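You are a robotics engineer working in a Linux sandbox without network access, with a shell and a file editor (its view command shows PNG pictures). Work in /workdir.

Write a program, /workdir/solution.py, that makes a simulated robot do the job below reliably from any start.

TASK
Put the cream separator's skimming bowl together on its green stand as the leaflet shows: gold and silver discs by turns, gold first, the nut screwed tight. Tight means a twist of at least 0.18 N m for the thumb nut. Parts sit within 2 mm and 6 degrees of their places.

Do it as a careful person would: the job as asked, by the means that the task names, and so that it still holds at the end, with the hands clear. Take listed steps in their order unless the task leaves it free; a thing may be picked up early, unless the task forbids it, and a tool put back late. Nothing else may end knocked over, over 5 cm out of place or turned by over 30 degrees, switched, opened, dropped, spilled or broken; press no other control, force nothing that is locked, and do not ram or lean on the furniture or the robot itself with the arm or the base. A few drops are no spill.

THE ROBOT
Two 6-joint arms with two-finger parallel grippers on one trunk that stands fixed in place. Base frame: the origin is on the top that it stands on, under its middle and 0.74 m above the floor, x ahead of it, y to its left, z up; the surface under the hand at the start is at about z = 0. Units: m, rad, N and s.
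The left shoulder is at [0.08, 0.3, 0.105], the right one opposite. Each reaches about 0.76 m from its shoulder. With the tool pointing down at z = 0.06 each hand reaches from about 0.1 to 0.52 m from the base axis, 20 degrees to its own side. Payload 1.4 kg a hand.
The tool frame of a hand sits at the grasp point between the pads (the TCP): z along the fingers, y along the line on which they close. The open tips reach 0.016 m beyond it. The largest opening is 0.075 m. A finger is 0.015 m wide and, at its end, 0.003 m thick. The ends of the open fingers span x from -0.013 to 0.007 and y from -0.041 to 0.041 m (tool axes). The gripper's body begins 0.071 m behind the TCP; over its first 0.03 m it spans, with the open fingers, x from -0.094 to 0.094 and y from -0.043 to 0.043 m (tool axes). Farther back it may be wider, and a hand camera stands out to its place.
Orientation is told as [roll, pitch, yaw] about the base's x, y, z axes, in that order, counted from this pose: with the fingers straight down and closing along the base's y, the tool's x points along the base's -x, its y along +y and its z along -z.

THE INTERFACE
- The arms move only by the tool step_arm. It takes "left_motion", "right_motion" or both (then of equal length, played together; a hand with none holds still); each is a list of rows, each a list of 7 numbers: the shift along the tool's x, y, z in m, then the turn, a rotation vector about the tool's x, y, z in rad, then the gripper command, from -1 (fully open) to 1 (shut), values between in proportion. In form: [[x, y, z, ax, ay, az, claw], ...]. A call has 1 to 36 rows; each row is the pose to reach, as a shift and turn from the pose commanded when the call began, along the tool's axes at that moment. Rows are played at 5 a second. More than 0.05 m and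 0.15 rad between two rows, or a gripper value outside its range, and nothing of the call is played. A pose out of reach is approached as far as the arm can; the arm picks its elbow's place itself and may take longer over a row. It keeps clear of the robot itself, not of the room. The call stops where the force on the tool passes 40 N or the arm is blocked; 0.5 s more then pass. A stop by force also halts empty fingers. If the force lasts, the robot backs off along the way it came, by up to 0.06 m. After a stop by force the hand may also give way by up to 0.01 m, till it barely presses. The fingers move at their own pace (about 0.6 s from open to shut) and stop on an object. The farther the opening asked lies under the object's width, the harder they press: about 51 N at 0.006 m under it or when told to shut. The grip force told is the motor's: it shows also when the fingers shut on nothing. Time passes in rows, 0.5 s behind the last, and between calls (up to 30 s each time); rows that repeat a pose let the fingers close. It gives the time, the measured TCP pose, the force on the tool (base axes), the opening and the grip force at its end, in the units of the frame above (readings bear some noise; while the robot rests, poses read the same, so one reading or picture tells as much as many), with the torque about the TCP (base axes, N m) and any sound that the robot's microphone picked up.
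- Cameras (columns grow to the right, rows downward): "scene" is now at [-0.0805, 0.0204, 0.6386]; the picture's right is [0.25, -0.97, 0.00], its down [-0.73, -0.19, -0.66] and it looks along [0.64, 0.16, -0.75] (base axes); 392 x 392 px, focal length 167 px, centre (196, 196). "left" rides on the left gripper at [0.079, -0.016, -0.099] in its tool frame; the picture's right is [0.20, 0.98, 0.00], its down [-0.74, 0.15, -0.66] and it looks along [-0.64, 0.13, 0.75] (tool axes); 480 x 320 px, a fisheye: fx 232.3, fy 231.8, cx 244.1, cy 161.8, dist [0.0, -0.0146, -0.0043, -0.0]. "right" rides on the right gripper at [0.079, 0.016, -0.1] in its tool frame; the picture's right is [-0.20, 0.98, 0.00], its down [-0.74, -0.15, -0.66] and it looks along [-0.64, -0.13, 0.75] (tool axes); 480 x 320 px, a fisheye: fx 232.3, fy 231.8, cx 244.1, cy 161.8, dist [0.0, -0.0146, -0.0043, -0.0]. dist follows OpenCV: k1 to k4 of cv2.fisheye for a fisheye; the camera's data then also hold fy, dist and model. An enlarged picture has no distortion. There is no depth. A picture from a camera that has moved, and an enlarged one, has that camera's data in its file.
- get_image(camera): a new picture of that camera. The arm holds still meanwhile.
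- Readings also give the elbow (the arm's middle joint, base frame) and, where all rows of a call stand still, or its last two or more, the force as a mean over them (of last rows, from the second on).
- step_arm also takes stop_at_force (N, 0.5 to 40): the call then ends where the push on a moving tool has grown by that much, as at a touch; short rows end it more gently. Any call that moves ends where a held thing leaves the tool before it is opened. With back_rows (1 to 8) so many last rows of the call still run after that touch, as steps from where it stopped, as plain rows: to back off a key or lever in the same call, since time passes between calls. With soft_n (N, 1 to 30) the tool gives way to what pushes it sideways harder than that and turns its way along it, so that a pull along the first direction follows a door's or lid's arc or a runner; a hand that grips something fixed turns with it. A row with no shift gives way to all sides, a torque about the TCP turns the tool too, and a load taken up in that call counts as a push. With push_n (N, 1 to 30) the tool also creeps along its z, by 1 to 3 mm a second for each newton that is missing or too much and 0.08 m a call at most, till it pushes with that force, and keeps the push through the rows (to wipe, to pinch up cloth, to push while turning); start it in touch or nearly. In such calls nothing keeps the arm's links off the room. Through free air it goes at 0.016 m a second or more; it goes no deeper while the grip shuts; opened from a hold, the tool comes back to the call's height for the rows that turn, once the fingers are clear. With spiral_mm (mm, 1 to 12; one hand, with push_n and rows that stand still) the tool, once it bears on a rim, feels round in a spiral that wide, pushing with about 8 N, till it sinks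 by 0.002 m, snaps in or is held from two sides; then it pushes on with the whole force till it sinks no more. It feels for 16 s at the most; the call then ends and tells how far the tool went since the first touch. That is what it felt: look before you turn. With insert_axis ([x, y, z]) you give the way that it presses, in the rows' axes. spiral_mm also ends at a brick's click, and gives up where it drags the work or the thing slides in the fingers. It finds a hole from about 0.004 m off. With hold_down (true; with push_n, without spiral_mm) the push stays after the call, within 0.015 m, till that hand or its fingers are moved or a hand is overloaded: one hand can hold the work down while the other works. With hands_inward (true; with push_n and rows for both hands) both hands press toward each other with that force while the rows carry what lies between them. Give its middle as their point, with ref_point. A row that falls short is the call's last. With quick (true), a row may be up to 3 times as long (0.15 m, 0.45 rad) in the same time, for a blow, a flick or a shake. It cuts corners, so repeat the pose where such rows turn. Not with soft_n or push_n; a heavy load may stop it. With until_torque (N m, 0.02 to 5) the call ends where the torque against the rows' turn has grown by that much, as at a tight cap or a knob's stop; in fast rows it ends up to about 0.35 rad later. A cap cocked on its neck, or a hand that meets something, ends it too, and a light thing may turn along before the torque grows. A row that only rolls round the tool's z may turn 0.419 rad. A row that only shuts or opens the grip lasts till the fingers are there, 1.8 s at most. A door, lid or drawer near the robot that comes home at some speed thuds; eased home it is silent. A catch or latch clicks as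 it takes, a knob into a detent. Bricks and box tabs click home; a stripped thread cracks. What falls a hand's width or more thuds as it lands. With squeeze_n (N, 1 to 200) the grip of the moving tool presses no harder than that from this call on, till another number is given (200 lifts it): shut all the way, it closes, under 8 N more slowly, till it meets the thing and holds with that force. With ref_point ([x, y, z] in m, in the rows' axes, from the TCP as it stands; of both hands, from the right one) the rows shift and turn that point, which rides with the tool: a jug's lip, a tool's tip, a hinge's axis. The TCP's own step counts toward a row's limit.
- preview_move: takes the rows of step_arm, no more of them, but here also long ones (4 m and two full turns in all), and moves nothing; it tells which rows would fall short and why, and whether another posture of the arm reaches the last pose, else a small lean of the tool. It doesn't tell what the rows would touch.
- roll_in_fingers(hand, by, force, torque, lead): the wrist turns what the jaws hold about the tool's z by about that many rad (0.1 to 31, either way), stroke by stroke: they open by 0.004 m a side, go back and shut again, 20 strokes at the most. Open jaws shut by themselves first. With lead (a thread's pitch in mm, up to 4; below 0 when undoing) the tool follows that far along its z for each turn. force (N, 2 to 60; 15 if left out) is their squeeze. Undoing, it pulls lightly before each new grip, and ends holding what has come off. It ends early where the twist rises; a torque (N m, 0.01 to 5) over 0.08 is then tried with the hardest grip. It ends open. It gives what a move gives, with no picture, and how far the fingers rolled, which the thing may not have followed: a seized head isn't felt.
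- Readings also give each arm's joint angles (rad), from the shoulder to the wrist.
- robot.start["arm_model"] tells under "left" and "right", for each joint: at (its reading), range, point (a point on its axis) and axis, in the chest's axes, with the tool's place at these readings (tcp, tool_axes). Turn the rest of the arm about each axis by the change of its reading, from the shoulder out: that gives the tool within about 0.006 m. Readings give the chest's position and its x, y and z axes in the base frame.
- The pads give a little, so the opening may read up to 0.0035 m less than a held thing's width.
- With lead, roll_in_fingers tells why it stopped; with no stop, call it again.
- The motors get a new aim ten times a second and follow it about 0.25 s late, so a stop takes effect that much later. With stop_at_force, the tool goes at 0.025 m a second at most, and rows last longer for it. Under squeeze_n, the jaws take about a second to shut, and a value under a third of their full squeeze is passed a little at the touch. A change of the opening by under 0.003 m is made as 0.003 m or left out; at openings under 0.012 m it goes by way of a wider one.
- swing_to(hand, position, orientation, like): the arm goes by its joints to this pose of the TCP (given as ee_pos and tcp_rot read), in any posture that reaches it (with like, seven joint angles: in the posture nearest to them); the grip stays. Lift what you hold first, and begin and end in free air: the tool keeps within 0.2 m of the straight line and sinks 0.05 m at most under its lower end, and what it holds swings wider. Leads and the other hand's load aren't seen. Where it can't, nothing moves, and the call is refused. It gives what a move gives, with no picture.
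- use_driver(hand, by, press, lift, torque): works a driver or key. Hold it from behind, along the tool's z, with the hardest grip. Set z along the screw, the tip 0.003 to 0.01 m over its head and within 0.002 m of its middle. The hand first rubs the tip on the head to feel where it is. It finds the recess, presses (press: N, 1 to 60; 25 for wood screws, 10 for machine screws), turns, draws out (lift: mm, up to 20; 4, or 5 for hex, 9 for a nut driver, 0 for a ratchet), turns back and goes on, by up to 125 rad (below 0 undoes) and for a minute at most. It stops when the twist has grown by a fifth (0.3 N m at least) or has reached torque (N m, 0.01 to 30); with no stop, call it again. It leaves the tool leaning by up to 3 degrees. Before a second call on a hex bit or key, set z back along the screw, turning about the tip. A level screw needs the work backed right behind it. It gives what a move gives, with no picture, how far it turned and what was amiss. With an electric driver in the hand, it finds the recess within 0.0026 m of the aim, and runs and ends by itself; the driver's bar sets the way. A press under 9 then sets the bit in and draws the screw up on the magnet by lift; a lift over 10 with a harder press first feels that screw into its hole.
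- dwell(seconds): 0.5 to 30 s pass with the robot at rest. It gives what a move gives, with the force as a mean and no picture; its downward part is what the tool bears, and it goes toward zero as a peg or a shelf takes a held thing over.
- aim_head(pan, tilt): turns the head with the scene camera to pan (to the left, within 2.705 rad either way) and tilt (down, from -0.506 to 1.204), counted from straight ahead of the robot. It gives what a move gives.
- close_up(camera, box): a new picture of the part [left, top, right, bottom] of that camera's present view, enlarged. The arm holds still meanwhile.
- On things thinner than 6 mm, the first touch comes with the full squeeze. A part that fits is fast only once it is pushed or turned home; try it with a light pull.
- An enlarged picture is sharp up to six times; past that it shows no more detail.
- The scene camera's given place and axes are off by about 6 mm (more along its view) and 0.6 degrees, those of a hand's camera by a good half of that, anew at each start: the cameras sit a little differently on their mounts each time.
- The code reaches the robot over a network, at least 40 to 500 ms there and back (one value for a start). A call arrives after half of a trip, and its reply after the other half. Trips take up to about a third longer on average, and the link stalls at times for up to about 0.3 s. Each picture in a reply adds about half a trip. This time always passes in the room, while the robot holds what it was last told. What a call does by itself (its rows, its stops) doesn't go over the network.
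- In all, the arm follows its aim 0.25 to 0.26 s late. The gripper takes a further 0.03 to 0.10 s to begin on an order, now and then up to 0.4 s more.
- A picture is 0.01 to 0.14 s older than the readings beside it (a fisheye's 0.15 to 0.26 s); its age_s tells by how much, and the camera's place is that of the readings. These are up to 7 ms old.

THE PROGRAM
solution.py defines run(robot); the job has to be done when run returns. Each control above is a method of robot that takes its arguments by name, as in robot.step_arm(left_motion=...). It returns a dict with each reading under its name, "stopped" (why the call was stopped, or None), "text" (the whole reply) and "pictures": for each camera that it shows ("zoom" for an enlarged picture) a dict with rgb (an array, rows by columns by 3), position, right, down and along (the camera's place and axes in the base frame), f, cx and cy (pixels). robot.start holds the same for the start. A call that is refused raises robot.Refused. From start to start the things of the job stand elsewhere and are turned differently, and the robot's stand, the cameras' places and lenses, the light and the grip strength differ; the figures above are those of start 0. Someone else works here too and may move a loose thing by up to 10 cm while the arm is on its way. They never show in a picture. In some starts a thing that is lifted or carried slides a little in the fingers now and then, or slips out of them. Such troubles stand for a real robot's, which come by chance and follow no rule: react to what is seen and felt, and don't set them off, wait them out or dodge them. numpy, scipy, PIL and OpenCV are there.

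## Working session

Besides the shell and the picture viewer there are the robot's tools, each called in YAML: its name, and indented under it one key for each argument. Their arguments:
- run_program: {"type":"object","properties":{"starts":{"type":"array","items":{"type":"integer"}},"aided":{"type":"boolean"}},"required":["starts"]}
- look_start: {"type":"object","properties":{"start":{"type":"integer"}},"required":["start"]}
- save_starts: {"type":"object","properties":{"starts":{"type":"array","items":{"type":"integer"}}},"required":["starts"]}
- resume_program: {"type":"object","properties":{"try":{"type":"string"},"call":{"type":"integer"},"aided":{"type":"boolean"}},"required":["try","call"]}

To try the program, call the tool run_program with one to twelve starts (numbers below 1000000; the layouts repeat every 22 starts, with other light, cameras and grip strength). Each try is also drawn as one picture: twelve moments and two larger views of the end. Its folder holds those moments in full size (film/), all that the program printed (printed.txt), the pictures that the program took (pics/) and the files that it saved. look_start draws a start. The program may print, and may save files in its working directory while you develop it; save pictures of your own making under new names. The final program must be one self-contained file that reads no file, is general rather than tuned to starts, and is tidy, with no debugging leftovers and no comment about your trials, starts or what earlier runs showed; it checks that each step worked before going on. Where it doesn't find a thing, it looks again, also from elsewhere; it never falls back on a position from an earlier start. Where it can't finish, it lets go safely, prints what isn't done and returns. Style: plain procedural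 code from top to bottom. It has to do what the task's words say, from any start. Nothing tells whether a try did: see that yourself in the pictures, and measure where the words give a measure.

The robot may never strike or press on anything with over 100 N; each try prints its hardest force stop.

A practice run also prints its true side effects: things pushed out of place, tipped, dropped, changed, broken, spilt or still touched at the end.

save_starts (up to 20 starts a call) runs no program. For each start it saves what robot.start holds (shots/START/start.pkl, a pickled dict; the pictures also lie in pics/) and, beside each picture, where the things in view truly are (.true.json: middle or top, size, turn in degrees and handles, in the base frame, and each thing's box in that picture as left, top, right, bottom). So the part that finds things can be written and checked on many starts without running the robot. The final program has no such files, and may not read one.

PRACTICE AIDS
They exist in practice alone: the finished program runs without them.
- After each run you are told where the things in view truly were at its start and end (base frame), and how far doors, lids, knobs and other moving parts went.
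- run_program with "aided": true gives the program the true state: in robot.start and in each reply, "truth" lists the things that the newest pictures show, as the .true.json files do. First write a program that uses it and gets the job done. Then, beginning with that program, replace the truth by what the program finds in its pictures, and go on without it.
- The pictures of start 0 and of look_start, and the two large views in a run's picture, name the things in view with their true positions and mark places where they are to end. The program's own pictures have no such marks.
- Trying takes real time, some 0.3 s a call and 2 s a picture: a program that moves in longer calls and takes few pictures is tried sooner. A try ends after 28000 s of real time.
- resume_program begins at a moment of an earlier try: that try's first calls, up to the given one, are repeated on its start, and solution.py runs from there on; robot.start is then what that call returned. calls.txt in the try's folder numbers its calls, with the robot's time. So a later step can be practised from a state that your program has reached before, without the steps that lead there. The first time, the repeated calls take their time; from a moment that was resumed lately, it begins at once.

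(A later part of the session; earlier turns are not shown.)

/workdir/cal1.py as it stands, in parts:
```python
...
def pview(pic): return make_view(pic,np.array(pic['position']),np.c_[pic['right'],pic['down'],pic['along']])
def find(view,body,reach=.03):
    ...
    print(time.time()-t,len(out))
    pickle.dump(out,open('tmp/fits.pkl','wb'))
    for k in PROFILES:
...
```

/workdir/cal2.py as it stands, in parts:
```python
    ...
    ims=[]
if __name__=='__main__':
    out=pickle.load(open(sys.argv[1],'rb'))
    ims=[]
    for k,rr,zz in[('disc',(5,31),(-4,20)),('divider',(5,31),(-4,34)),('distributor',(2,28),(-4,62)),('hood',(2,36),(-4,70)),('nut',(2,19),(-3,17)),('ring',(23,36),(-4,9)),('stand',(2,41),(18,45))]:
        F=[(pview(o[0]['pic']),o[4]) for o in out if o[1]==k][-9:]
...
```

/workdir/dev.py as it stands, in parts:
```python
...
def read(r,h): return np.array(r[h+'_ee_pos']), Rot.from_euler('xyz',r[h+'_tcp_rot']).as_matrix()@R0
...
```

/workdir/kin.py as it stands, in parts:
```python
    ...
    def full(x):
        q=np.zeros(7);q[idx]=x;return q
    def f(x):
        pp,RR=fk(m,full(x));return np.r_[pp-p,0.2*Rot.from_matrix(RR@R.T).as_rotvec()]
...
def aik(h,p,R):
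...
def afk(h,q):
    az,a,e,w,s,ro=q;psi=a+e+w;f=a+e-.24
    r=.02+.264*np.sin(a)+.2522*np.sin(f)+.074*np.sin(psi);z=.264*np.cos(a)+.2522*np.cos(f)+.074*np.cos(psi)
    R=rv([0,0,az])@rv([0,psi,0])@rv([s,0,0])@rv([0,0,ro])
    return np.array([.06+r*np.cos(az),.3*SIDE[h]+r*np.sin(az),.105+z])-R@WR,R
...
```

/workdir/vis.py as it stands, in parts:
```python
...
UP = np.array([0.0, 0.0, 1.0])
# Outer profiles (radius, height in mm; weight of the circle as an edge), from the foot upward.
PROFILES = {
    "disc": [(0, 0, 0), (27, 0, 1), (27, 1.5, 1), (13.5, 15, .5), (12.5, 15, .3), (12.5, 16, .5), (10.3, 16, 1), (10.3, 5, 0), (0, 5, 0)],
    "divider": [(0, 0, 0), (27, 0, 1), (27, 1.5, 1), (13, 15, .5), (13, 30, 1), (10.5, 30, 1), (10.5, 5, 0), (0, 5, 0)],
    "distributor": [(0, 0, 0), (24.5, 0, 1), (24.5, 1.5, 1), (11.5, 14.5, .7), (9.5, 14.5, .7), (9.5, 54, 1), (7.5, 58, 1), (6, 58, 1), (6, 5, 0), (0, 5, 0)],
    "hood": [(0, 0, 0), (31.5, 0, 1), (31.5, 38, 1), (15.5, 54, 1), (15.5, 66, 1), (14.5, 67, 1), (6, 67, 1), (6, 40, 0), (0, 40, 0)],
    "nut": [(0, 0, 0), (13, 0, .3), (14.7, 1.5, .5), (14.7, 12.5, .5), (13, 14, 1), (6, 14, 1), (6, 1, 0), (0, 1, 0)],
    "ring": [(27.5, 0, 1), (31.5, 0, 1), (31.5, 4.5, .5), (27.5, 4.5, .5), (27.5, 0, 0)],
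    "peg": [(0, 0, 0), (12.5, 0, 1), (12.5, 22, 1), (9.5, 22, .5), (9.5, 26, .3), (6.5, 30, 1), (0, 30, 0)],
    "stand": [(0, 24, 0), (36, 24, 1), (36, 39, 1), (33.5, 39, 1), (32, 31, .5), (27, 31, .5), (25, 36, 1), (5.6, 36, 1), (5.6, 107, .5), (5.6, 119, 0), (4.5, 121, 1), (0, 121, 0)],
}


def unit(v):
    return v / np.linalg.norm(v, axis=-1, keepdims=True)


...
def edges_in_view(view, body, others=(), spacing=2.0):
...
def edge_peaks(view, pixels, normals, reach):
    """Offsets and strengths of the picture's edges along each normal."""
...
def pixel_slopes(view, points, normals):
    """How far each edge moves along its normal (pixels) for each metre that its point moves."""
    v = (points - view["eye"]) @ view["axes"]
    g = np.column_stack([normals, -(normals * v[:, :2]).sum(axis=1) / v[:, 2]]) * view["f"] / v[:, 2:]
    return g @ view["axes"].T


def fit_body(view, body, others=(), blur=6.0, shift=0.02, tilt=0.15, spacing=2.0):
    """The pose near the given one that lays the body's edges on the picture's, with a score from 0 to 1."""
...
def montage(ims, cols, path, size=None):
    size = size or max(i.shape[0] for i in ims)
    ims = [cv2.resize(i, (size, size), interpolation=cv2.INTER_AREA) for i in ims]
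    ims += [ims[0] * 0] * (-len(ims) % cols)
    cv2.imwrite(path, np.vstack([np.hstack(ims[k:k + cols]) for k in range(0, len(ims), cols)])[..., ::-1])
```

View /workdir/tmp/a.png

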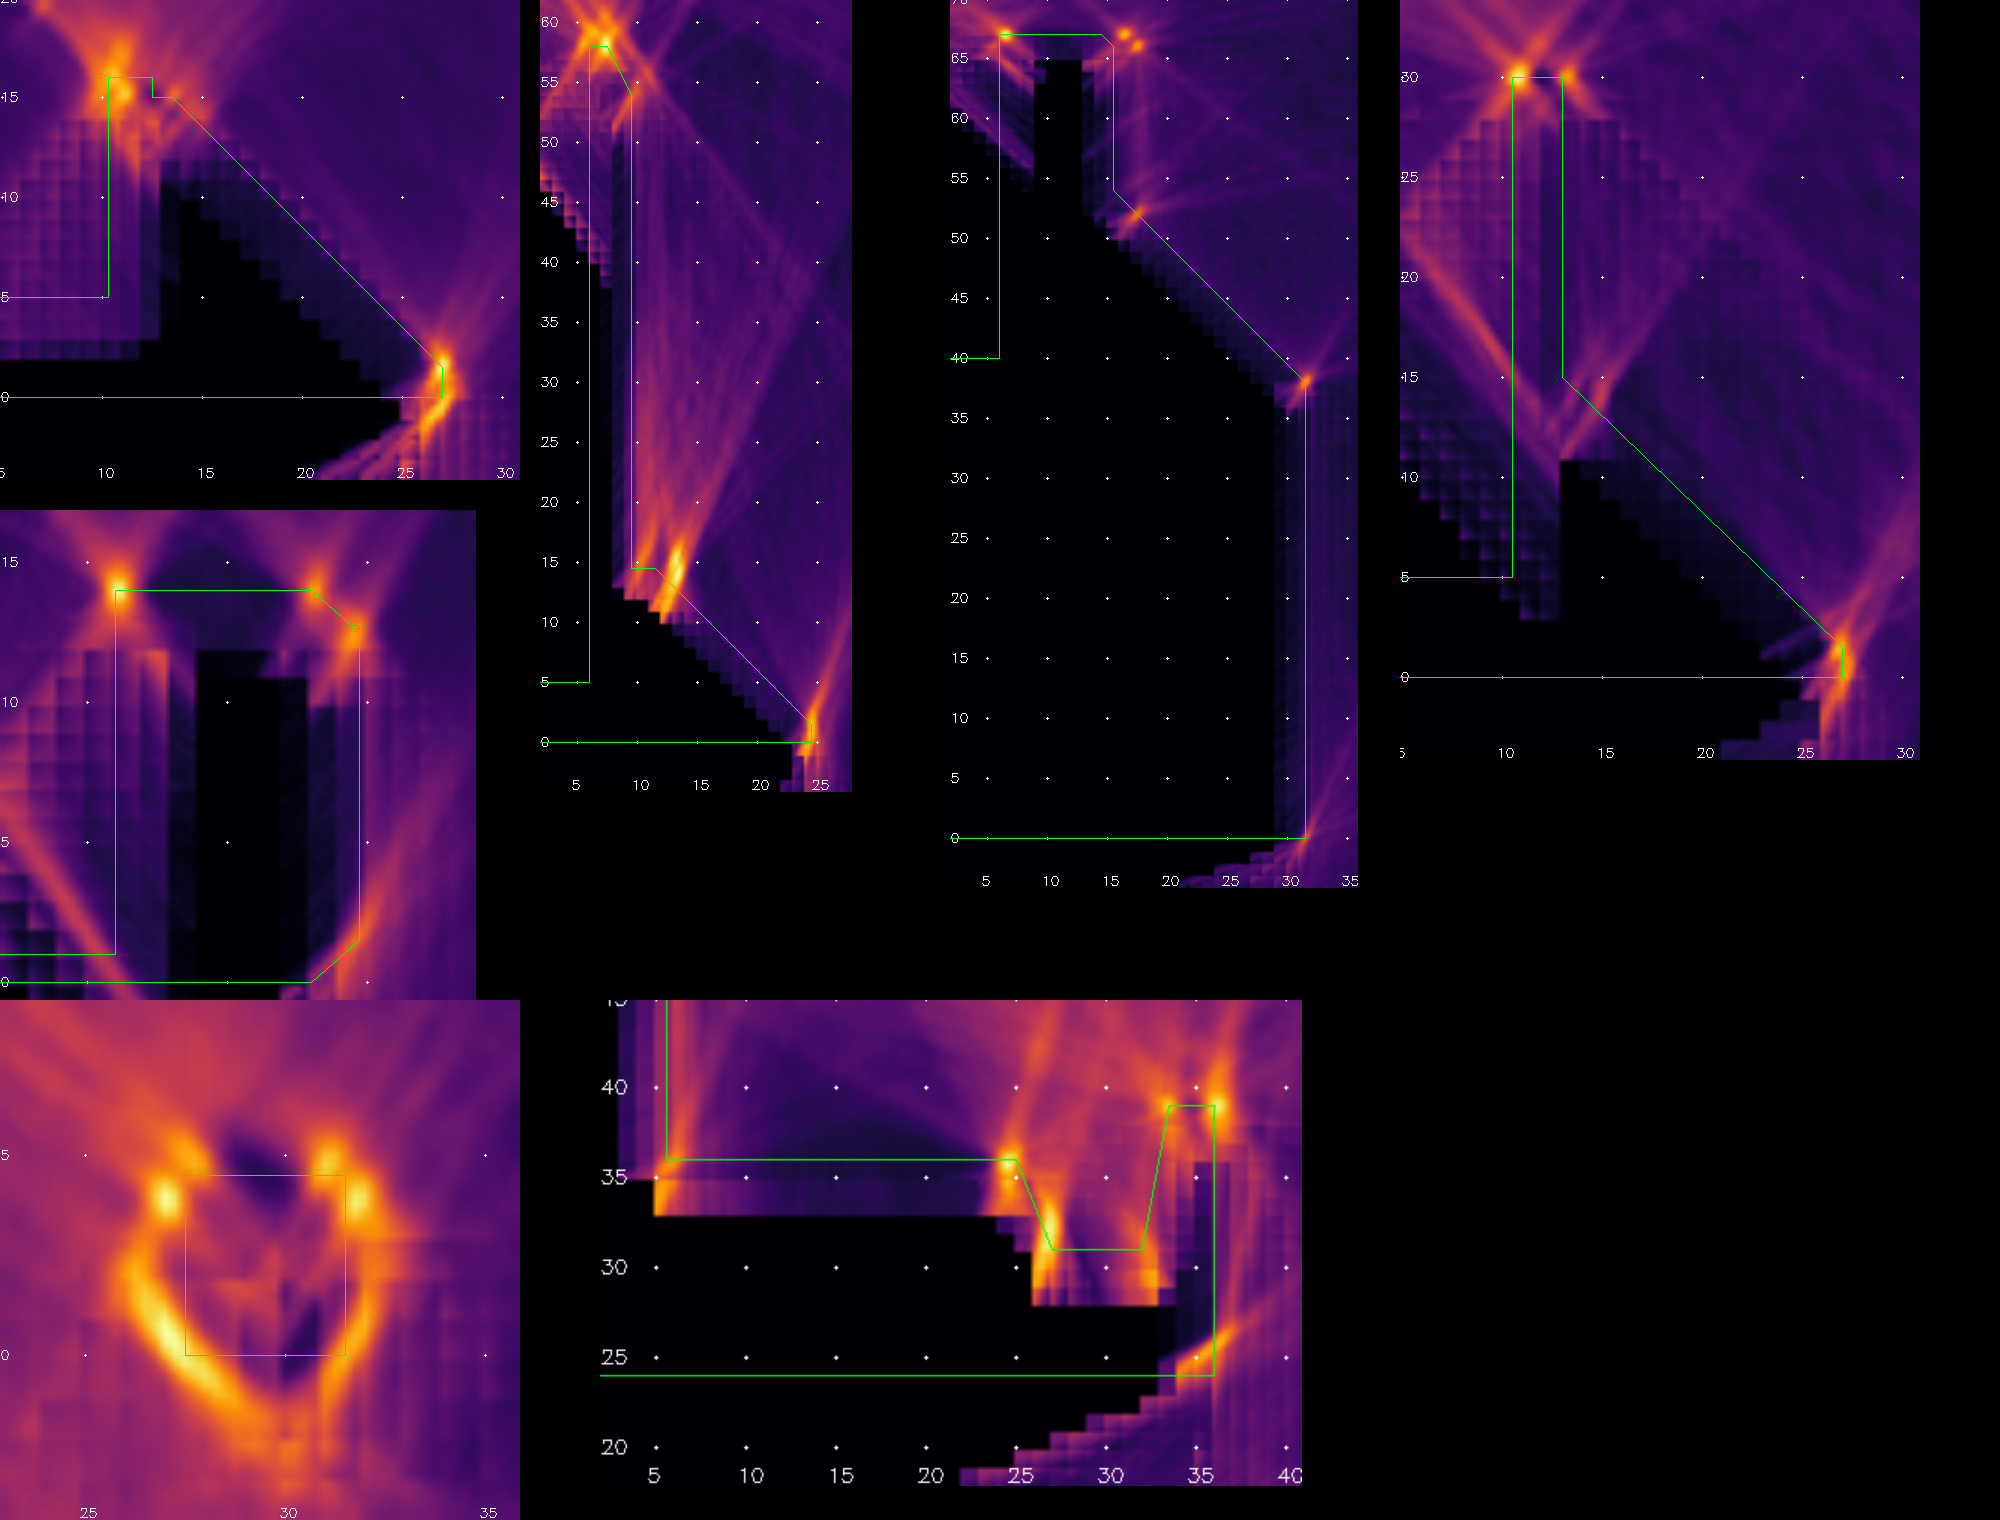

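```bash
cd /workdir; cat > cal3.py <<'E'
import pickle,sys
from cal1 import *
def bundle(shape,F,fixed,ties=(),iters=(3,3,2,2,1.5,1.2,1,1,.8,.8),pri=1.0):
    shape=np.array(shape,float);n=len(shape);s0=shape.copy()
    for sg in iters:
        H=np.zeros((2*n,2*n));B=np.zeros(2*n)
        for j,(v,b) in enumerate(F):
            b=fit_body(v,dict(b,shape=shape.tolist()),blur=max(3,sg*1.5),spacing=1.);F[j]=(v,b)
            P,u,nn,w,pl=edges_in_view(v,b,(),1.)
            off,st=edge_peaks(v,u,nn,10)
            m=st*np.exp(-.5*(off/sg)**2);sh=m*(w/(m.sum(1)+.15))[:,None]/(8*sg*sg)
            W=sh.sum(1);r=(sh*off).sum(1)
            g=pixel_slopes(v,P,nn);Jp=np.hstack([g,np.cross(P-b['foot'],g)])
            rad=P-b['foot'];rad=unit(rad-np.outer(rad@b['axis'],b['axis']))
            Js=np.zeros((len(P),2*n));i=pl.astype(int);s=pl-i;k=np.arange(len(P))
            for ii,ww in((i,1-s),(np.minimum(i+1,n-1),s)):
                Js[k,2*ii]+=ww*(g*rad).sum(1)*1e-3;Js[k,2*ii+1]+=ww*(g@b['axis'])*1e-3
            App=Jp.T@(Jp*W[:,None])+np.diag([1/.02**2]*3+[1/.15**2]*3);Aps=Jp.T@(Js*W[:,None])
            H+=Js.T@(Js*W[:,None])-Aps.T@np.linalg.solve(App,Aps);B+=Js.T@r-Aps.T@np.linalg.solve(App,Jp.T@r)
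        x=(shape-s0)[:,:2].ravel()
        Pm=np.eye(2*n)*pri
        for i,c in fixed: Pm[2*i+c,2*i+c]=1e7
        for (i,j,c) in ties:
            e=np.zeros(2*n);e[2*i+c]=1;e[2*j+c]=-1;Pm+=1e6*np.outer(e,e)
        d=np.linalg.solve(H+Pm,B-Pm@x);shape[:,:2]+=d.reshape(n,2)
        for (i,j,c) in ties: shape[j,c]=shape[i,c]
    sd=np.sqrt(np.diag(np.linalg.inv(H+Pm))).reshape(n,2)
    return shape,sd
def autoties(sh):
    return [(i,i+1,c) for i in range(len(sh)-1) for c in(0,1) if sh[i][c]==sh[i+1][c]]
G={
"disc": [(0, 0, 0), (27, 0, 1), (27, 1.4, 1), (14, 14.4, .5), (13.2, 14.4, .5), (13.2, 15.7, .5), (10.8, 15.7, 1), (10.8, 5, 0), (0, 5, 0)],
"divider": [(0, 0, 0), (27, 0, 1), (27, 1.4, 1), (14, 14.4, .5),(13.2,14.4,.5), (13.2, 30, 1), (10.8, 30, 1), (10.8, 5, 0), (0, 5, 0)],
"distributor": [(0, 0, 0), (24.5, 0, 1), (24.5, 1.4, 1), (13, 13, .7), (13, 14, .7),(10, 14, .7), (10, 54, 1), (7.5, 58, 1), (6.3, 58, 1), (6.3, 5, 0), (0, 5, 0)],
"hood": [(0, 0, 0), (31.5, 0, 1), (31.5, 38, 1), (17.5, 52, 1), (17.5, 66, 1), (16.5, 67, 1), (6.5, 67, 1), (6.5, 40, 0), (0, 40, 0)],
"nut": [(0, 0, 0), (13, 0, .3), (14.7, 1.5, .5), (14.7, 12.5, .5), (13, 14, 1), (6, 14, 1), (6, 1, 0), (0, 1, 0)],
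"ring": [(28,0,1),(31,0,1),(32,1,1),(32,4,1),(31,5,.5),(28,5,.5),(27,4,1),(27,1,1),(28,0,0)],
"stand": [(0, 26, 0), (36, 26, 1), (36, 39, 1), (33.3, 39, 1), (32.3, 32, .5), (26.8, 32, .5), (24.5, 36, 1), (6, 36, 1), (6, 107, .3), (6, 119, 0), (4.5, 121, 1), (0, 121, 0)]}
FIX={'disc':[(1,0),(1,1)],'divider':[(1,0),(1,1)],'distributor':[(1,0),(1,1)],'hood':[(1,0),(1,1)],'nut':[(1,1),(4,1)],'ring':[(2,0),(0,1)],'stand':[(10,1),(1,0)]}
if __name__=='__main__':
    out=pickle.load(open('tmp/fits.pkl','rb'));new=[]
    for k in G:
        O=[o for o in out if o[1]==k]
        F=[(pview(o[0]['pic']),find(pview(o[0]['pic']),dict(shape=G[k],foot=o[2],axis=UP,kind=k,tilted=o[3]))) for o in O]
        sh,sd=bundle(G[k],F,FIX[k],autoties(G[k]))
        print(k,[(round(a,2),round(b,2)) for a,b,_ in sh.tolist()]);print('  sd',np.round(sd,2).tolist());print('  ',[round(b['score'],2) for v,b in F])
        new+=[(*o[:4],f[1]) for o,f in zip(O,F)]
    pickle.dump(new,open('tmp/fits2.pkl','wb'))
E
python3 cal3.py; python3 cal2.py tmp/fits2.pkl
```

```text
disc [(0.0, 0.0), (27.0, 0.0), (27.0, -0.01), (13.88, 14.19), (13.37, 14.19), (13.37, 14.98), (10.85, 14.98), (10.85, 5.0), (0.0, 5.0)]
  sd [[1.0, 0.0], [0.0, 0.0], [0.0, 0.03], [0.03, 0.05], [0.02, 0.05], [0.02, 0.04], [0.02, 0.04], [0.02, 0.71], [1.0, 0.71]]
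   [0.7, 0.84, 0.7, 0.81, 0.76, 0.73, 0.75, 0.72, 0.76, 0.69, 0.83, 0.75, 0.78, 0.85, 0.71, 0.85, 0.76, 0.8, 0.84, 0.71, 0.81, 0.73, 0.81, 0.79, 0.71, 0.61, 0.73]
divider [(0.0, 0.0), (27.0, 0.0), (27.0, 0.54), (14.84, 14.11), (13.29, 14.11), (13.29, 29.88), (10.82, 29.88), (10.82, 5.0), (0.0, 5.0)]
  sd [[1.0, 0.0], [0.0, 0.0], [0.0, 0.08], [0.06, 0.12], [0.03, 0.12], [0.03, 0.12], [0.05, 0.12], [0.05, 0.71], [1.0, 0.71]]
   [0.83, 0.8, 0.83, 0.61]
distributor [(0.0, 0.0), (24.5, 0.0), (24.5, 0.06), (13.24, 13.24), (13.24, 13.31), (10.46, 13.31), (10.46, 52.4), (8.42, 56.49), (6.41, 56.49), (6.41, 5.0), (0.0, 5.0)]
  sd [[1.0, 0.0], [0.0, 0.0], [0.0, 0.12], [0.04, 0.18], [0.04, 0.16], [0.03, 0.16], [0.03, 0.26], [0.05, 0.23], [0.05, 0.23], [0.05, 0.71], [1.0, 0.71]]
   [0.78, 0.76, 0.86, 0.8]
hood [(0.0, -0.0), (31.5, -0.0), (31.5, 38.0), (17.47, 52.0), (17.47, 66.02), (16.44, 67.07), (6.47, 67.07), (6.47, 40.0), (0.0, 40.0)]
  sd [[1.0, 0.0], [0.0, 0.0], [0.0, 0.08], [0.03, 0.1], [0.03, 0.11], [0.04, 0.1], [0.06, 0.1], [0.06, 0.71], [1.0, 0.71]]
   [0.8, 0.85, 0.81, 0.81, 0.78]
nut [(0.0, 0.0), (12.85, 0.0), (14.67, 1.47), (14.67, 12.33), (13.22, 14.0), (6.14, 14.0), (6.14, 1.0), (0.0, 1.0)]
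  sd [[1.0, 0.0], [0.68, 0.0], [0.32, 0.28], [0.32, 0.09], [0.29, 0.0], [0.14, 0.0], [0.14, 0.71], [1.0, 0.71]]
   [0.89, 0.78, 0.74, 0.74]
ring [(28.27, 0.0), (31.24, 0.0), (32.0, 0.72), (32.0, 4.09), (31.27, 5.12), (27.97, 5.12), (27.29, 4.17), (27.29, 0.78), (28.0, 0.0)]
  sd [[0.51, 0.0], [0.37, 0.0], [0.0, 0.31], [0.0, 0.31], [0.04, 0.3], [0.05, 0.3], [0.03, 0.31], [0.03, 0.31], [1.0, 1.0]]
   [0.86, 0.82, 0.85, 0.83]
stand [(0.0, 27.06), (36.0, 27.06), (36.0, 40.18), (33.21, 40.18), (32.14, 32.47), (26.49, 32.47), (24.46, 37.19), (5.97, 37.19), (5.97, 107.22), (5.97, 118.52), (4.71, 121.0), (0.0, 121.0)]
  sd [[1.0, 0.19], [0.0, 0.19], [0.0, 0.18], [0.03, 0.18], [0.1, 0.21], [0.06, 0.21], [0.03, 0.18], [0.03, 0.18], [0.03, 0.27], [0.03, 0.68], [0.09, 0.0], [1.0, 0.0]]
   [0.75, 0.79, 0.78, 0.76, 0.74, 0.73, 0.67]
```

View /workdir/tmp/a.png

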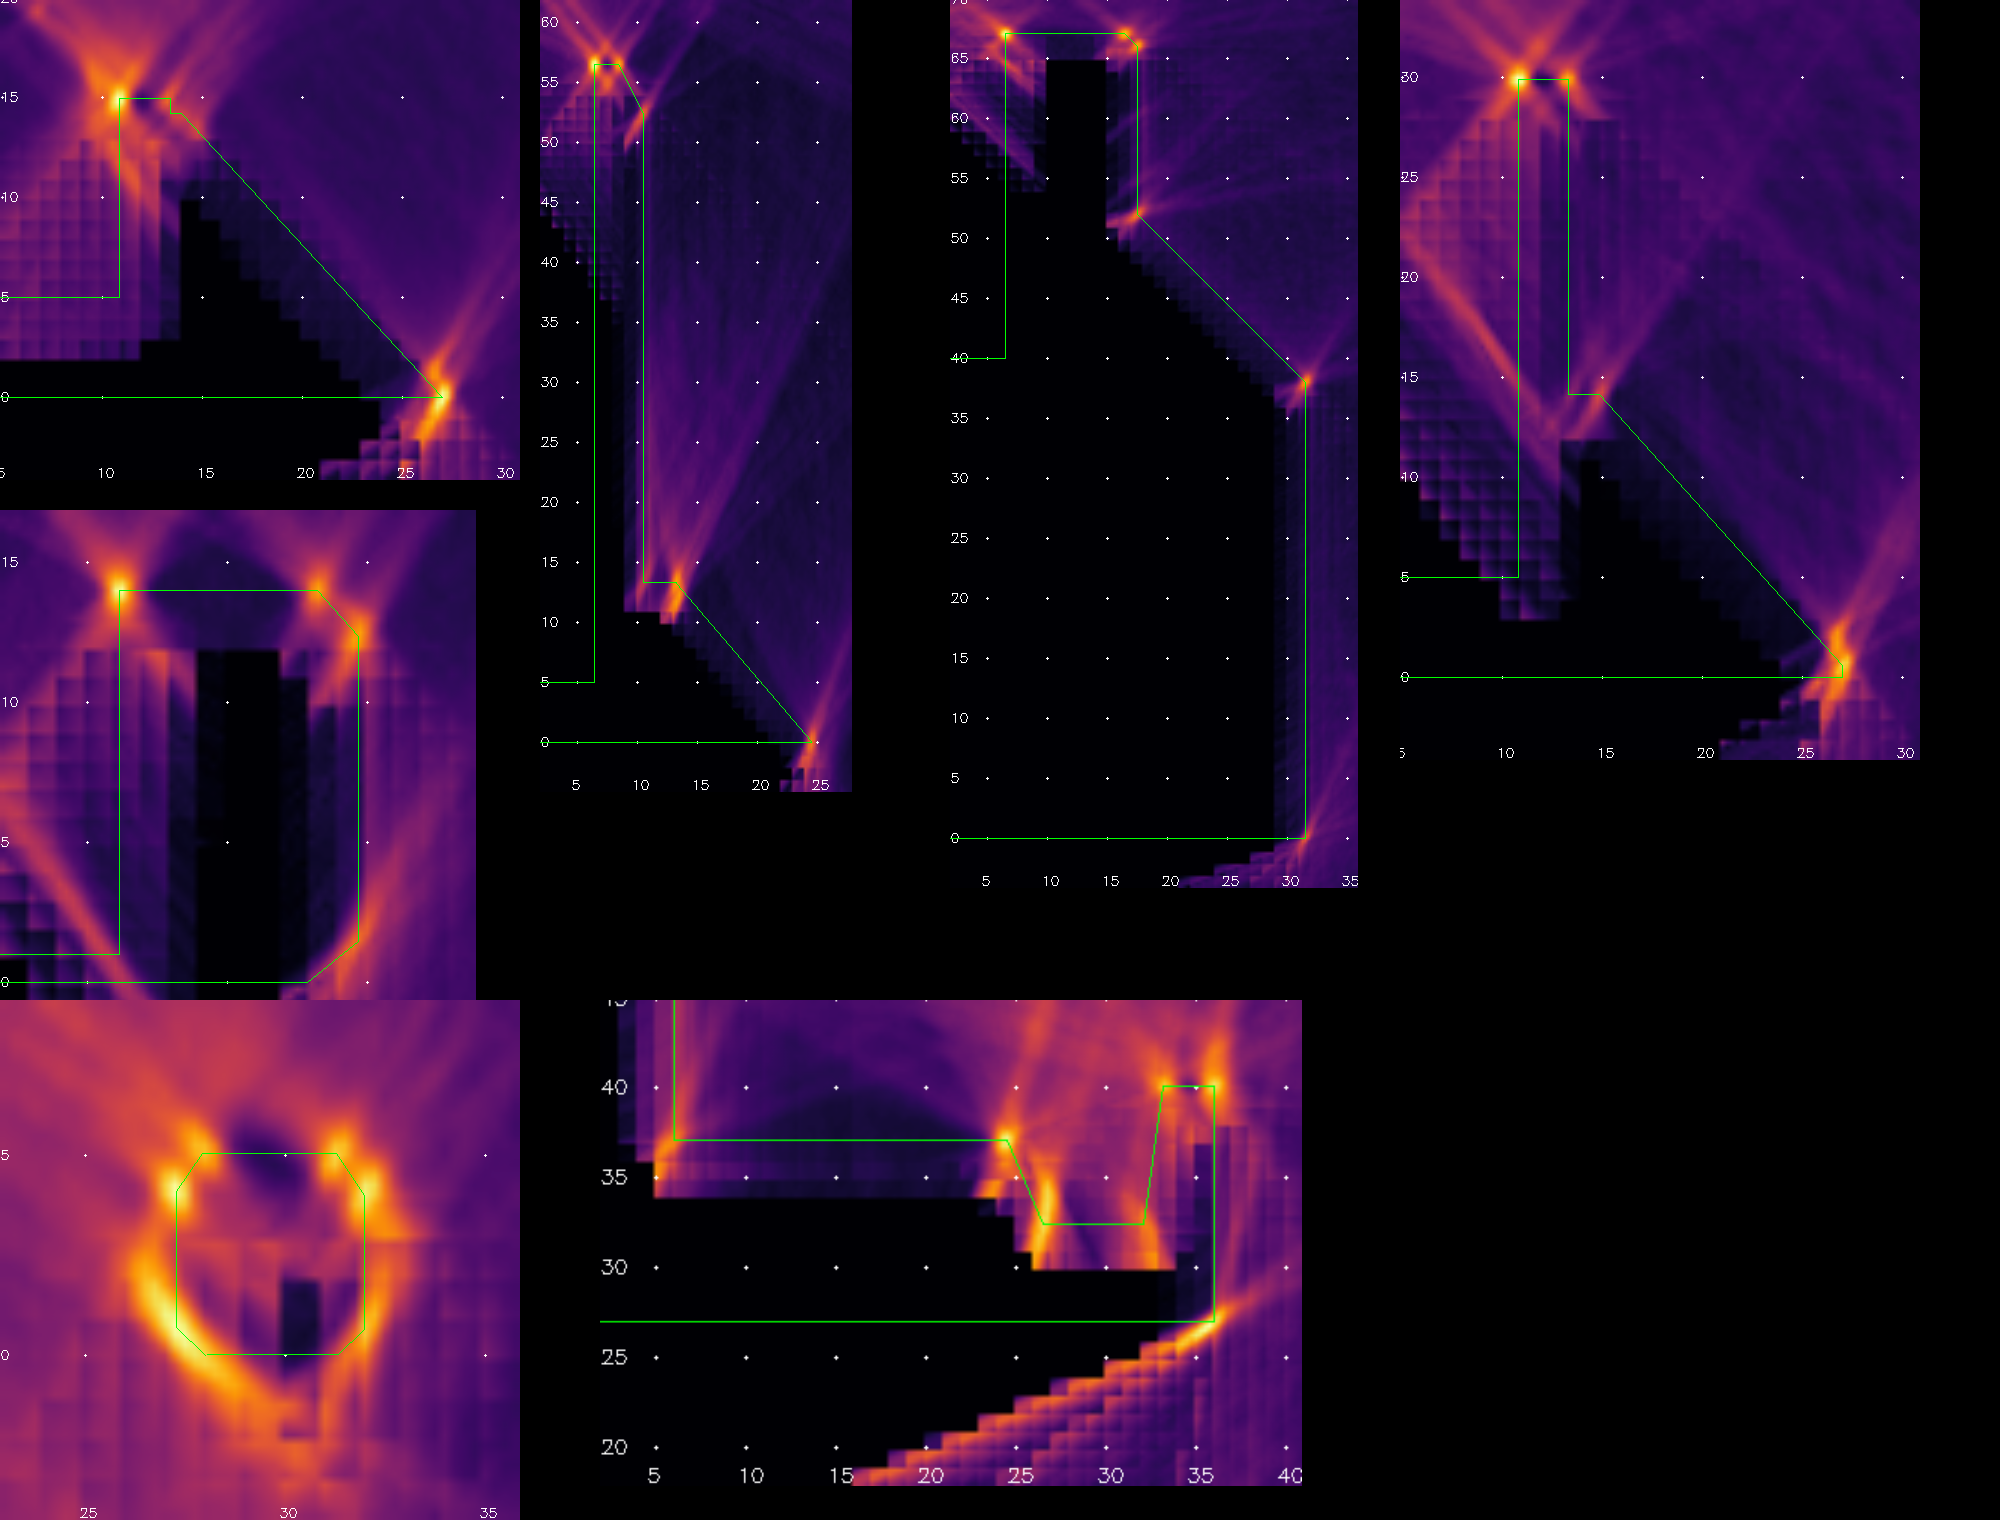

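```bash
cd /workdir; python3 - <<'E'
from cal3 import *
out=pickle.load(open('tmp/fits2.pkl','rb'))
def crop(o,x,y,w=130):
    im=o[0]['pic']['rgb'];return cv2.resize(im[y:y+w,x:x+w],(520,520),interpolation=cv2.INTER_CUBIC)
D=[o for o in out if o[1]=='disc'];V=[o for o in out if o[1]=='divider'][-1];T=[o for o in out if o[1]=='distributor'][-1];S=[o for o in out if o[1]=='stand']
ims=[crop(D[-3],270,160),crop(D[-3],230,260),crop(D[-1],80,230),crop(V,280,130),crop(T,40,150),crop(T,130,290),crop(S[3],270,210),crop(S[1],220,100,170)]
montage([np.uint8(255*(i/255.)**.7) for i in ims],4,'tmp/a.png',480)
E
```

```text
(no output)
```

View /workdir/tmp/a.png

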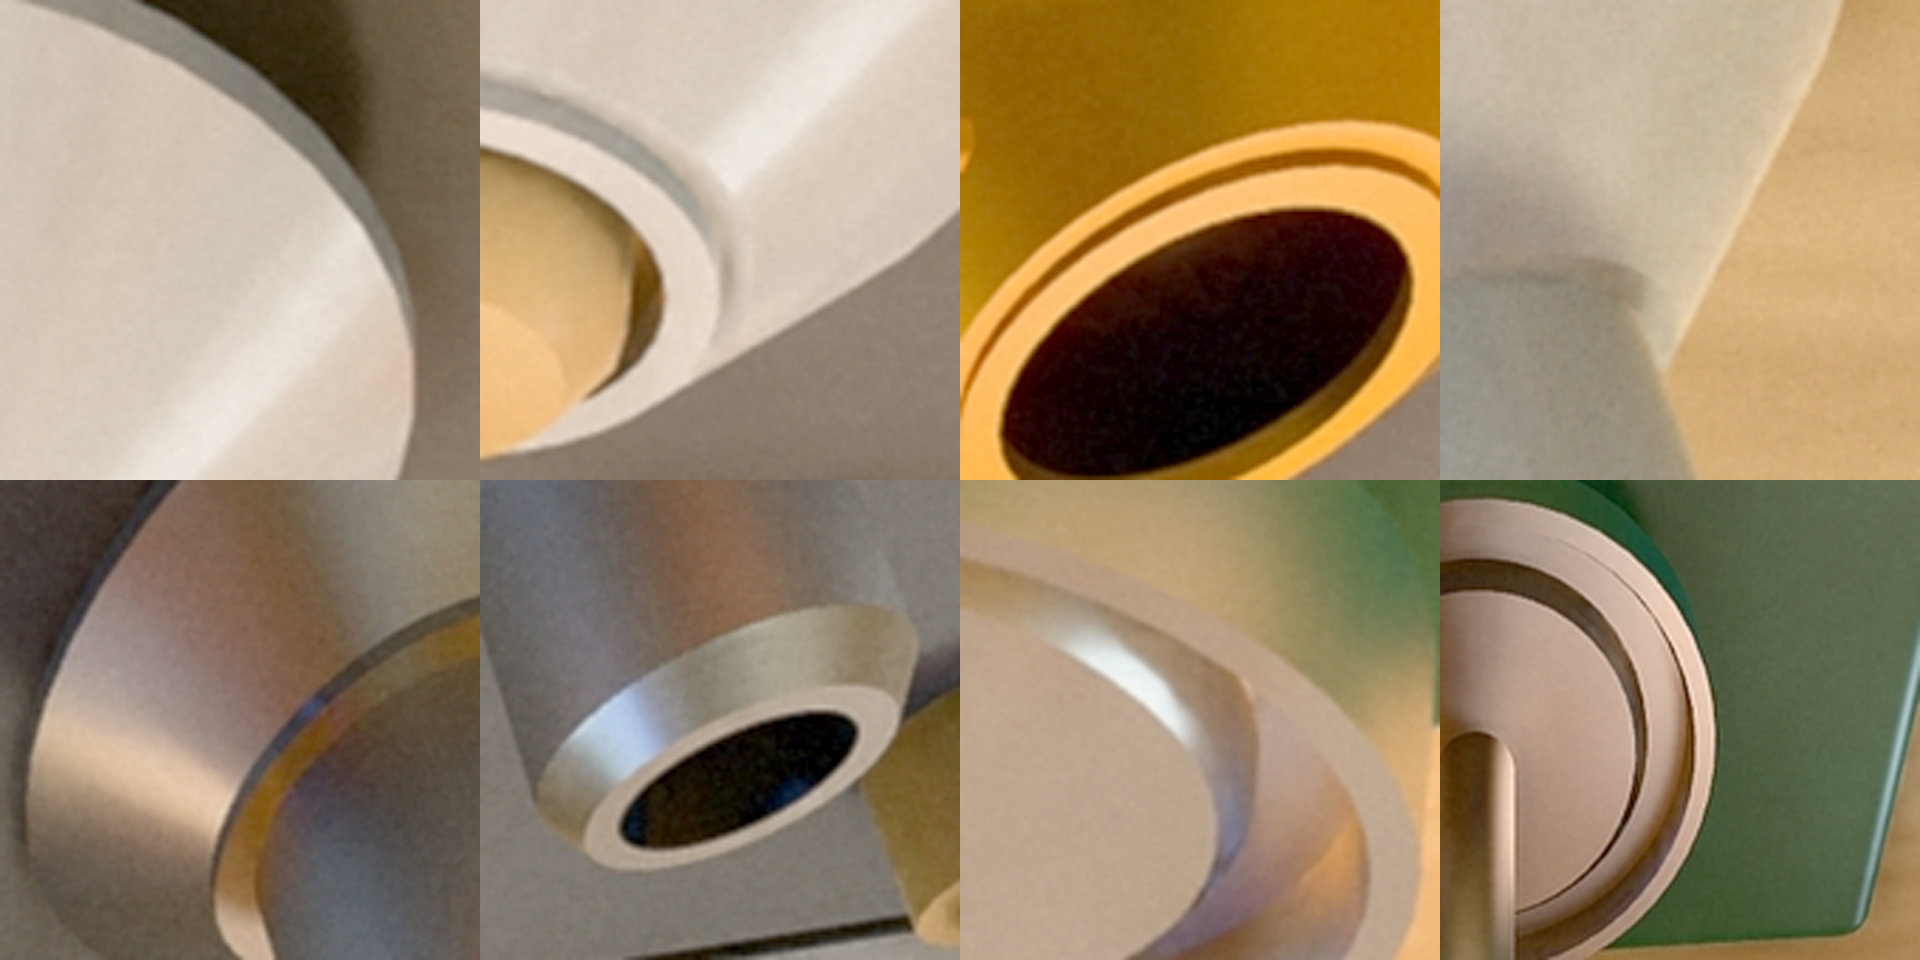

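```bash
cd /workdir; cat > cal4.py <<'E'
from cal3 import *
G2={
"disc": [(0, 0, 0), (27, 0, 1), (27, 1.7, 1), (14.8, 14.2, .5), (13.3, 14.2, .5), (13.3, 15.7, .7), (10.8, 15.7, 1), (10.8, 5, 0), (0, 5, 0)],
"divider": [(0, 0, 0), (27, 0, 1), (27, 1.7, 1), (14.8, 14.2, .5),(13.3,14.2,.5), (13.3, 30, 1), (10.8, 30, 1), (10.8, 5, 0), (0, 5, 0)],
"distributor": [(0, 0, 0), (24.5, 0, 1), (24.5, 1.3, 1), (13.3, 12.8, .7), (13.3, 14.3, .7),(10.4, 14.3, .7), (10.4, 53.6, 1), (8.4, 57.6, 1), (6.4, 57.6, 1), (6.4, 5, 0), (0, 5, 0)],
"stand": [(0, 27, 0), (36, 27, 1), (36, 40, 1), (33.2, 40, 1), (32.4, 33, .5), (26.6, 33, .5), (24.5, 37, 1), (6, 37, 1), (6, 107, .3), (6, 119, 0), (4.7, 121, 1), (0, 121, 0)]}
out=pickle.load(open('tmp/fits2.pkl','rb'))
for k in G2:
    O=[o for o in out if o[1]==k]
    for sub in ([O,O[-3:]] if k=='disc' else [O]):
        F=[]
        for o in sub:
            v=pview(o[0]['pic'])
            F.append((v,max([fit_body(v,dict(o[4],shape=G2[k],foot=o[4]['foot']-o[4]['axis']*d),blur=2.5) for d in(0,.0005,.001,.0015)],key=lambda b:b['score'])))
        sh,sd=bundle(G2[k],F,FIX[k],autoties(G2[k]),iters=(1.2,1,1,.8,.8,.7,.7,.7,.7,.7))
        print(k,[(round(a,2),round(b,2)) for a,b,_ in sh.tolist()]);print('  ',[round(b['score'],2) for v,b in F])
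E
python3 cal4.py
```

```text
disc [(0.0, 0.0), (27.0, 0.0), (27.0, 1.98), (14.97, 14.08), (13.56, 14.08), (13.56, 15.64), (11.04, 15.64), (11.04, 5.0), (0.0, 5.0)]
   [0.71, 0.83, 0.69, 0.72, 0.74, 0.72, 0.77, 0.71, 0.78, 0.73, 0.8, 0.84, 0.75, 0.84, 0.8, 0.82, 0.73, 0.82, 0.83, 0.72, 0.77, 0.78, 0.81, 0.82, 0.79, 0.77, 0.82]
disc [(0.0, 0.0), (27.0, 0.0), (27.0, 2.07), (15.04, 14.07), (13.55, 14.07), (13.55, 15.64), (11.06, 15.64), (11.06, 5.0), (0.0, 5.0)]
   [0.81, 0.79, 0.82]
divider [(0.0, -0.0), (27.0, -0.0), (27.0, 2.03), (14.97, 14.08), (13.5, 14.08), (13.5, 30.05), (11.03, 30.05), (11.03, 5.0), (0.0, 5.0)]
   [0.88, 0.9, 0.88, 0.88]
distributor [(0.0, 0.0), (24.5, 0.0), (24.5, 0.05), (13.22, 11.7), (13.22, 13.3), (10.47, 13.3), (10.47, 52.33), (8.43, 56.42), (6.41, 56.42), (6.41, 5.0), (0.0, 5.0)]
   [0.78, 0.76, 0.87, 0.81]
stand [(0.0, 28.5), (36.0, 28.5), (36.0, 41.62), (33.22, 41.62), (32.25, 33.82), (26.44, 33.82), (24.46, 38.63), (5.98, 38.63), (5.98, 107.3), (5.98, 117.9), (4.75, 121.0), (0.0, 121.0)]
   [0.77, 0.83, 0.81, 0.76, 0.74, 0.73, 0.68]
```

```bash
cd /workdir; python3 - <<'E'
s=open('vis.py').read()
a=s.index('PROFILES = {');b=s.index('def unit')
s=s[:a]+'''PROFILES = {
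    "disc": [(0, 0, 0), (27, 0, 1), (27, 2, 1), (15, 14, .5), (13.5, 14, .5), (13.5, 15.6, .7), (11, 15.6, 1), (11, 5, 0), (0, 5, 0)],
    "divider": [(0, 0, 0), (27, 0, 1), (27, 2, 1), (15, 14, .5), (13.5, 14, .5), (13.5, 30, 1), (11, 30, 1), (11, 5, 0), (0, 5, 0)],
    "distributor": [(0, 0, 0), (24.5, 0, .5), (24.5, 1.5, 1), (13.2, 13.2, .7), (13.2, 14.8, .7), (10.5, 14.8, .7), (10.5, 53.9, 1),
                    (8.4, 57.9, 1), (6.4, 57.9, 1), (6.4, 5, 0), (0, 5, 0)],
    "hood": [(0, 0, 0), (31.5, 0, 1), (31.5, 38, 1), (17.5, 52, 1), (17.5, 66, 1), (16.5, 67, 1), (6.5, 67, 1), (6.5, 40, 0), (0, 40, 0)],
    "nut": [(0, 0, 0), (13.2, 0, .3), (14.7, 1.5, .5), (14.7, 12.4, .5), (13.2, 14, 1), (6.15, 14, 1), (6.15, 1, 0), (0, 1, 0)],
    "ring": [(28.1, 0, 1), (31.2, 0, 1), (32, .8, 1), (32, 4.2, 1), (31.2, 5, .5), (28.1, 5, .5), (27.3, 4.2, 1), (27.3, .8, 1), (28.1, 0, 0)],
    "peg": [(0, 0, 0), (13, 0, 1), (13, 22, 1), (9.8, 22, .5), (9.8, 26, .3), (6.5, 30, 1), (0, 30, 0)],
    "stand": [(0, 27, 0), (36, 27, 1), (36, 40.1, 1), (33.2, 40.1, 1), (32.25, 32.4, .5), (26.45, 32.4, .5), (24.45, 37.1, 1), (6, 37.1, 1),
              (6, 107, .3), (6, 118, 0), (4.75, 121, 1), (0, 121, 0)],
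}


'''+s[b:]
open('vis.py','w').write(s)
E
cat > cal5.py <<'E'
from cal3 import *
import dev
from scipy.optimize import least_squares
out=pickle.load(open('tmp/fits2.pkl','rb'));new=[]
for o in out:
    v=pview(o[0]['pic']);k=o[1]
    b=max([fit_body(v,dict(o[4],shape=PROFILES[k],foot=o[4]['foot']-o[4]['axis']*d),blur=2.5,spacing=1.) for d in(0,.0005,.001,.0015)],key=lambda b:b['score'])
    new.append((*o[:4],b))
pickle.dump(new,open('tmp/fits3.pkl','wb'))
groups={}
for o in new:
    e=o[0];st=e['state'];sid=tuple(np.round(st['head pan, tilt'],1)) if 'obj' not in e else [t['centre'][0] for t in st['truth'] if 'stand' in t['name']][:1]
    if 'obj' in e: sid=[s for s in(0,3,7) if any(x.get('obj')==e['obj'] and x['state']['clock']==st['clock'] for x in pickle.load(open(f'runs/005_start{s}/log.pkl','rb')))][0]
    else: sid=2
    groups.setdefault((sid,e['cam']),[]).append(o)
for g,O in sorted(groups.items()):
    h=g[1];print(g)
    data=[]
    for e,k,p,tl,b in O:
        pr,Rr=dev.read(e['state'],h);q=aik(h,pr,Rr)
        print('  %-11s'%k,np.round((b['foot']-p)*1e3,1),'' if tl else np.round(np.degrees(b['axis'][:2]),1),'%.2f'%b['score'])
        data.append((q,Rr.T@(b['foot']-pr),Rr.T@b['axis'],p,tl))
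    def res(x):
        r=[]
        for q,f,a,p,tl in data:
            pp,R=afk(h,q+x[:6]);r+=list((pp+R@(f+x[6:9])-p)*1e3/(1 if not tl else 3))+([] if tl else list(np.degrees((R@a)[:2])*2))
        return np.r_[r,x[:6]/.04,x[6:]/.003]
    s=least_squares(res,np.zeros(9));print('  offs',np.round(np.degrees(s.x[:6]),1),np.round(s.x[6:]*1e3,1),'rms %.2f max %.1f'%(np.sqrt(np.mean(s.fun[:-9]**2)),np.abs(s.fun[:-9]).max()))
E
python3 cal5.py
```

```text
(0, 'left')
  disc        [ 6.8  3.  -2.3] [-2.4  0.5] 0.72
  disc        [-1.4 -0.2 -3.9] [-0.6  1.4] 0.69
  disc        [ 1.6 -2.4 -3.8] [-1.5  1.5] 0.73
  disc        [ 1.7 -2.7 -3.5] [-1.3  2.2] 0.72
  disc        [-0.2 -4.3 -2.7]  0.78
  disc        [ 1.3 -3.9 -3.6] [-0.9  2.4] 0.72
  stand       [-4.1 -6.4 -1.4] [-1.1  2.6] 0.75
  offs [-0.2  0.2  0.5  0.4 -1.7  0.9] [-5.8 -4.4 -5.3] rms 1.44 max 3.5
(0, 'right')
  disc        [-4.3 15.9  5.6] [-0.3 -4. ] 0.82
  disc        [-14.7  15.4   8.8]  0.73
  divider     [-3.9 15.8  6.1] [-0.3 -4.2] 0.88
  distributor [-2.6 15.3  3.2] [-0.7 -3.3] 0.77
  hood        [ 4.2 12.4  4.2] [-1.7 -3.5] 0.79
  nut         [-5.4 14.1  7.6] [-0.6 -3.5] 0.87
  ring        [-9.  16.8  4.4] [ 0.8 -4. ] 0.85
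  offs [ 0.8  0.6  0.   1.1  2.8 -1.7] [-3.5 -6.   1.4] rms 1.65 max 4.6
(2, 'left')
  disc        [ 3.5 -3.9  3.4] [0.1 1.7] 0.80
  disc        [ 3.3 -3.5  3.1] [0.1 1.6] 0.78
  disc        [ 2.8 -4.5  0.6] [0.1 1.6] 0.82
  stand       [ 3.3 -5.9  9.5] [0.4 2.1] 0.76
  stand       [ 3.  -5.6  9.5] [0.5 2. ] 0.74
  stand       [  0.9 -11.1  10.1] [-0.   2.3] 0.73
  stand       [ 2.  -7.9  9.7] [0.3 2. ] 0.67
  offs [ 0.6  2.   0.  -1.2 -0.7  1.7] [ 5.7 -5.5 -5.9] rms 0.88 max 3.0
(2, 'right')
  divider     [ 2.5 -0.   0.5]  0.88
  distributor [ 4.6  3.5 -0.3] [-0.6 -1.4] 0.77
  hood        [ 3.5  2.4 -1.5] [-0.3 -1.3] 0.80
  hood        [ 2.8  2.8 -1.5] [-0.1 -1.5] 0.77
  nut         [-0.8  4.1  0.8] [ 0.1 -1.5] 0.74
  ring        [ 4.3  4.7 -0.5] [-0.1 -1.5] 0.85
  offs [ 0.8 -0.4  0.2  0.4  1.2 -0.7] [-0.7 -2.  -1.5] rms 0.84 max 3.1
(3, 'left')
  disc        [-4.  -3.6  1.3] [0.2 0.7] 0.77
  disc        [-4.1 -0.2 -0.2] [-0.2  0.2] 0.73
  disc        [-3.7 -0.4 -1. ] [ 0.3 -0.2] 0.84
  disc        [-6.6 -1.9  0.5] [0.7 1.1] 0.83
  disc        [-0.7  2.7 -0.5] [-0.2  0.4] 0.79
  disc        [-5.6 -0.6  1.3] [0.6 0.9] 0.82
  stand       [-4.2  0.1  2.9] [-0.8  1.5] 0.79
  offs [-0.2  0.1 -0.   0.2 -1.5 -2.7] [-4.4 -1.6  1.3] rms 0.85 max 2.2
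(3, 'right')
  disc        [ 7.4  2.2 -2.5] [-1.7 -0.3] 0.80
  disc        [ 8.1  1.6 -0.6]  0.74
  divider     [10.1 -0.1 -0.7] [-2.3  0.8] 0.90
  distributor [ 6.6  6.  -1. ] [-1.6 -1.2] 0.75
  hood        [ 3.5 -4.6  0.2]  0.85
  nut         [ 4.2 -5.9  1.9] [-1.4  1.9] 0.79
  ring        [ 4.8 -3.3 -4.2] [-1.2  0.5] 0.81
  offs [-0.8  0.5 -1.4  2.2 -0.2  4.1] [1.5 3.3 1.2] rms 0.95 max 2.5
(7, 'left')
  disc        [5.6 0.6 2.2]  0.73
  disc        [-1.9 -3.8  0.9] [ 0.6 -0.8] 0.83
  disc        [-7.7 -1.4  2.6] [ 2. -1.] 0.72
  disc        [ 1.7 -1.2  0.9] [ 0.2 -1. ] 0.78
  disc        [-3.1 -2.3  0.9] [ 0.4 -0.8] 0.81
  disc        [-3.7  2.6  2.6]  0.83
  stand       [-13.3   6.3   6.1] [ 0.5 -0.7] 0.77
  offs [ 0.3  0.6  2.6 -4.1  1.5  1.7] [ -1.9   3.9 -12. ] rms 1.31 max 3.5
(7, 'right')
  disc        [-1.7 16.6  6.3]  0.82
  disc        [1.5 9.8 4.6] [-2.3 -1.5] 0.76
  divider     [1.7 8.5 5.7] [-2.4 -1. ] 0.88
  distributor [2.  4.4 3. ] [-2.3 -0.3] 0.83
  hood        [4.8 1.1 5.5] [-2.4  0.5] 0.81
  nut         [1.6 2.3 7. ] [-2.9  0.5] 0.74
  ring        [ 4.  10.   5.9] [-2.7 -1. ] 0.84
  offs [-0.4  0.   1.7  0.5 -0.4  0.5] [-8.  -4.3 -1.5] rms 1.58 max 3.7
```

```bash
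cd /workdir
cat > cal6.py <<'E'
from cal1 import *
import dev
L=pickle.load(open('runs/006_start2/log.pkl','rb'))
im=np.full((900,1900,3),255,np.uint8)
def px(x,z,o): return int(o+x*1e3*12),int(300-z*1e3*12+0)
for j,(i,sgn) in enumerate([(24,-1),(25,1),(27,0)]):
    e=L[i];pic=e['pic'];st=e['state'];p,R=dev.read(st,'left');w=st['left_gripper_width']
    C=R.T@(pic['position']-p);A=R.T@np.c_[pic['right'],pic['down'],pic['along']]
    g=cv2.GaussianBlur(pic['rgb'].max(2).astype(np.float32),(0,0),1)
    m=(g<85).astype(np.uint8) if i!=25 else ((pic['rgb'][...,1]<70)&(pic['rgb'][...,0]>pic['rgb'][...,1])).astype(np.uint8)
    m=cv2.morphologyEx(m,cv2.MORPH_OPEN,np.ones((3,3)))
    c=max(cv2.findContours(m,0,1)[0],key=len)[:,0].astype(float)
    c=c[(c>2).all(1)&(c<477).all(1)]
    d=np.c_[(c+.5-[pic['cx'],pic['cy']])/pic['f'],np.ones(len(c))]@A.T
    print(e['tag'],w,pic['f'],np.round(C,4))
    if sgn:
        P=C+d*((sgn*w/2-C[1])/d[:,1])[:,None]
        for q in P: cv2.circle(im,px(q[0],q[2],400+j*600),1,(0,0,0))
    else:
        P=C+d*((.004-C[0])/d[:,0])[:,None]
        for q in P: cv2.circle(im,px(q[1],q[2],400+j*600),1,(0,0,0))
    for x in range(-25,30,5):
        for z in range(-45,25,5): cv2.circle(im,px(x/1e3,z/1e3,400+j*600),2,(0,0,255) if x and z else (255,0,0),-1)
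cv2.imwrite('tmp/a.png',im)
E
python3 cal6.py
```

```text
tipL 0.075 1505.7 [ 0.0781 -0.017  -0.0984]
tipR 0.075 1489.5 [ 0.0781 -0.017  -0.0984]
shut 0.0 1192.9 [ 0.0784 -0.0163 -0.0983]
```

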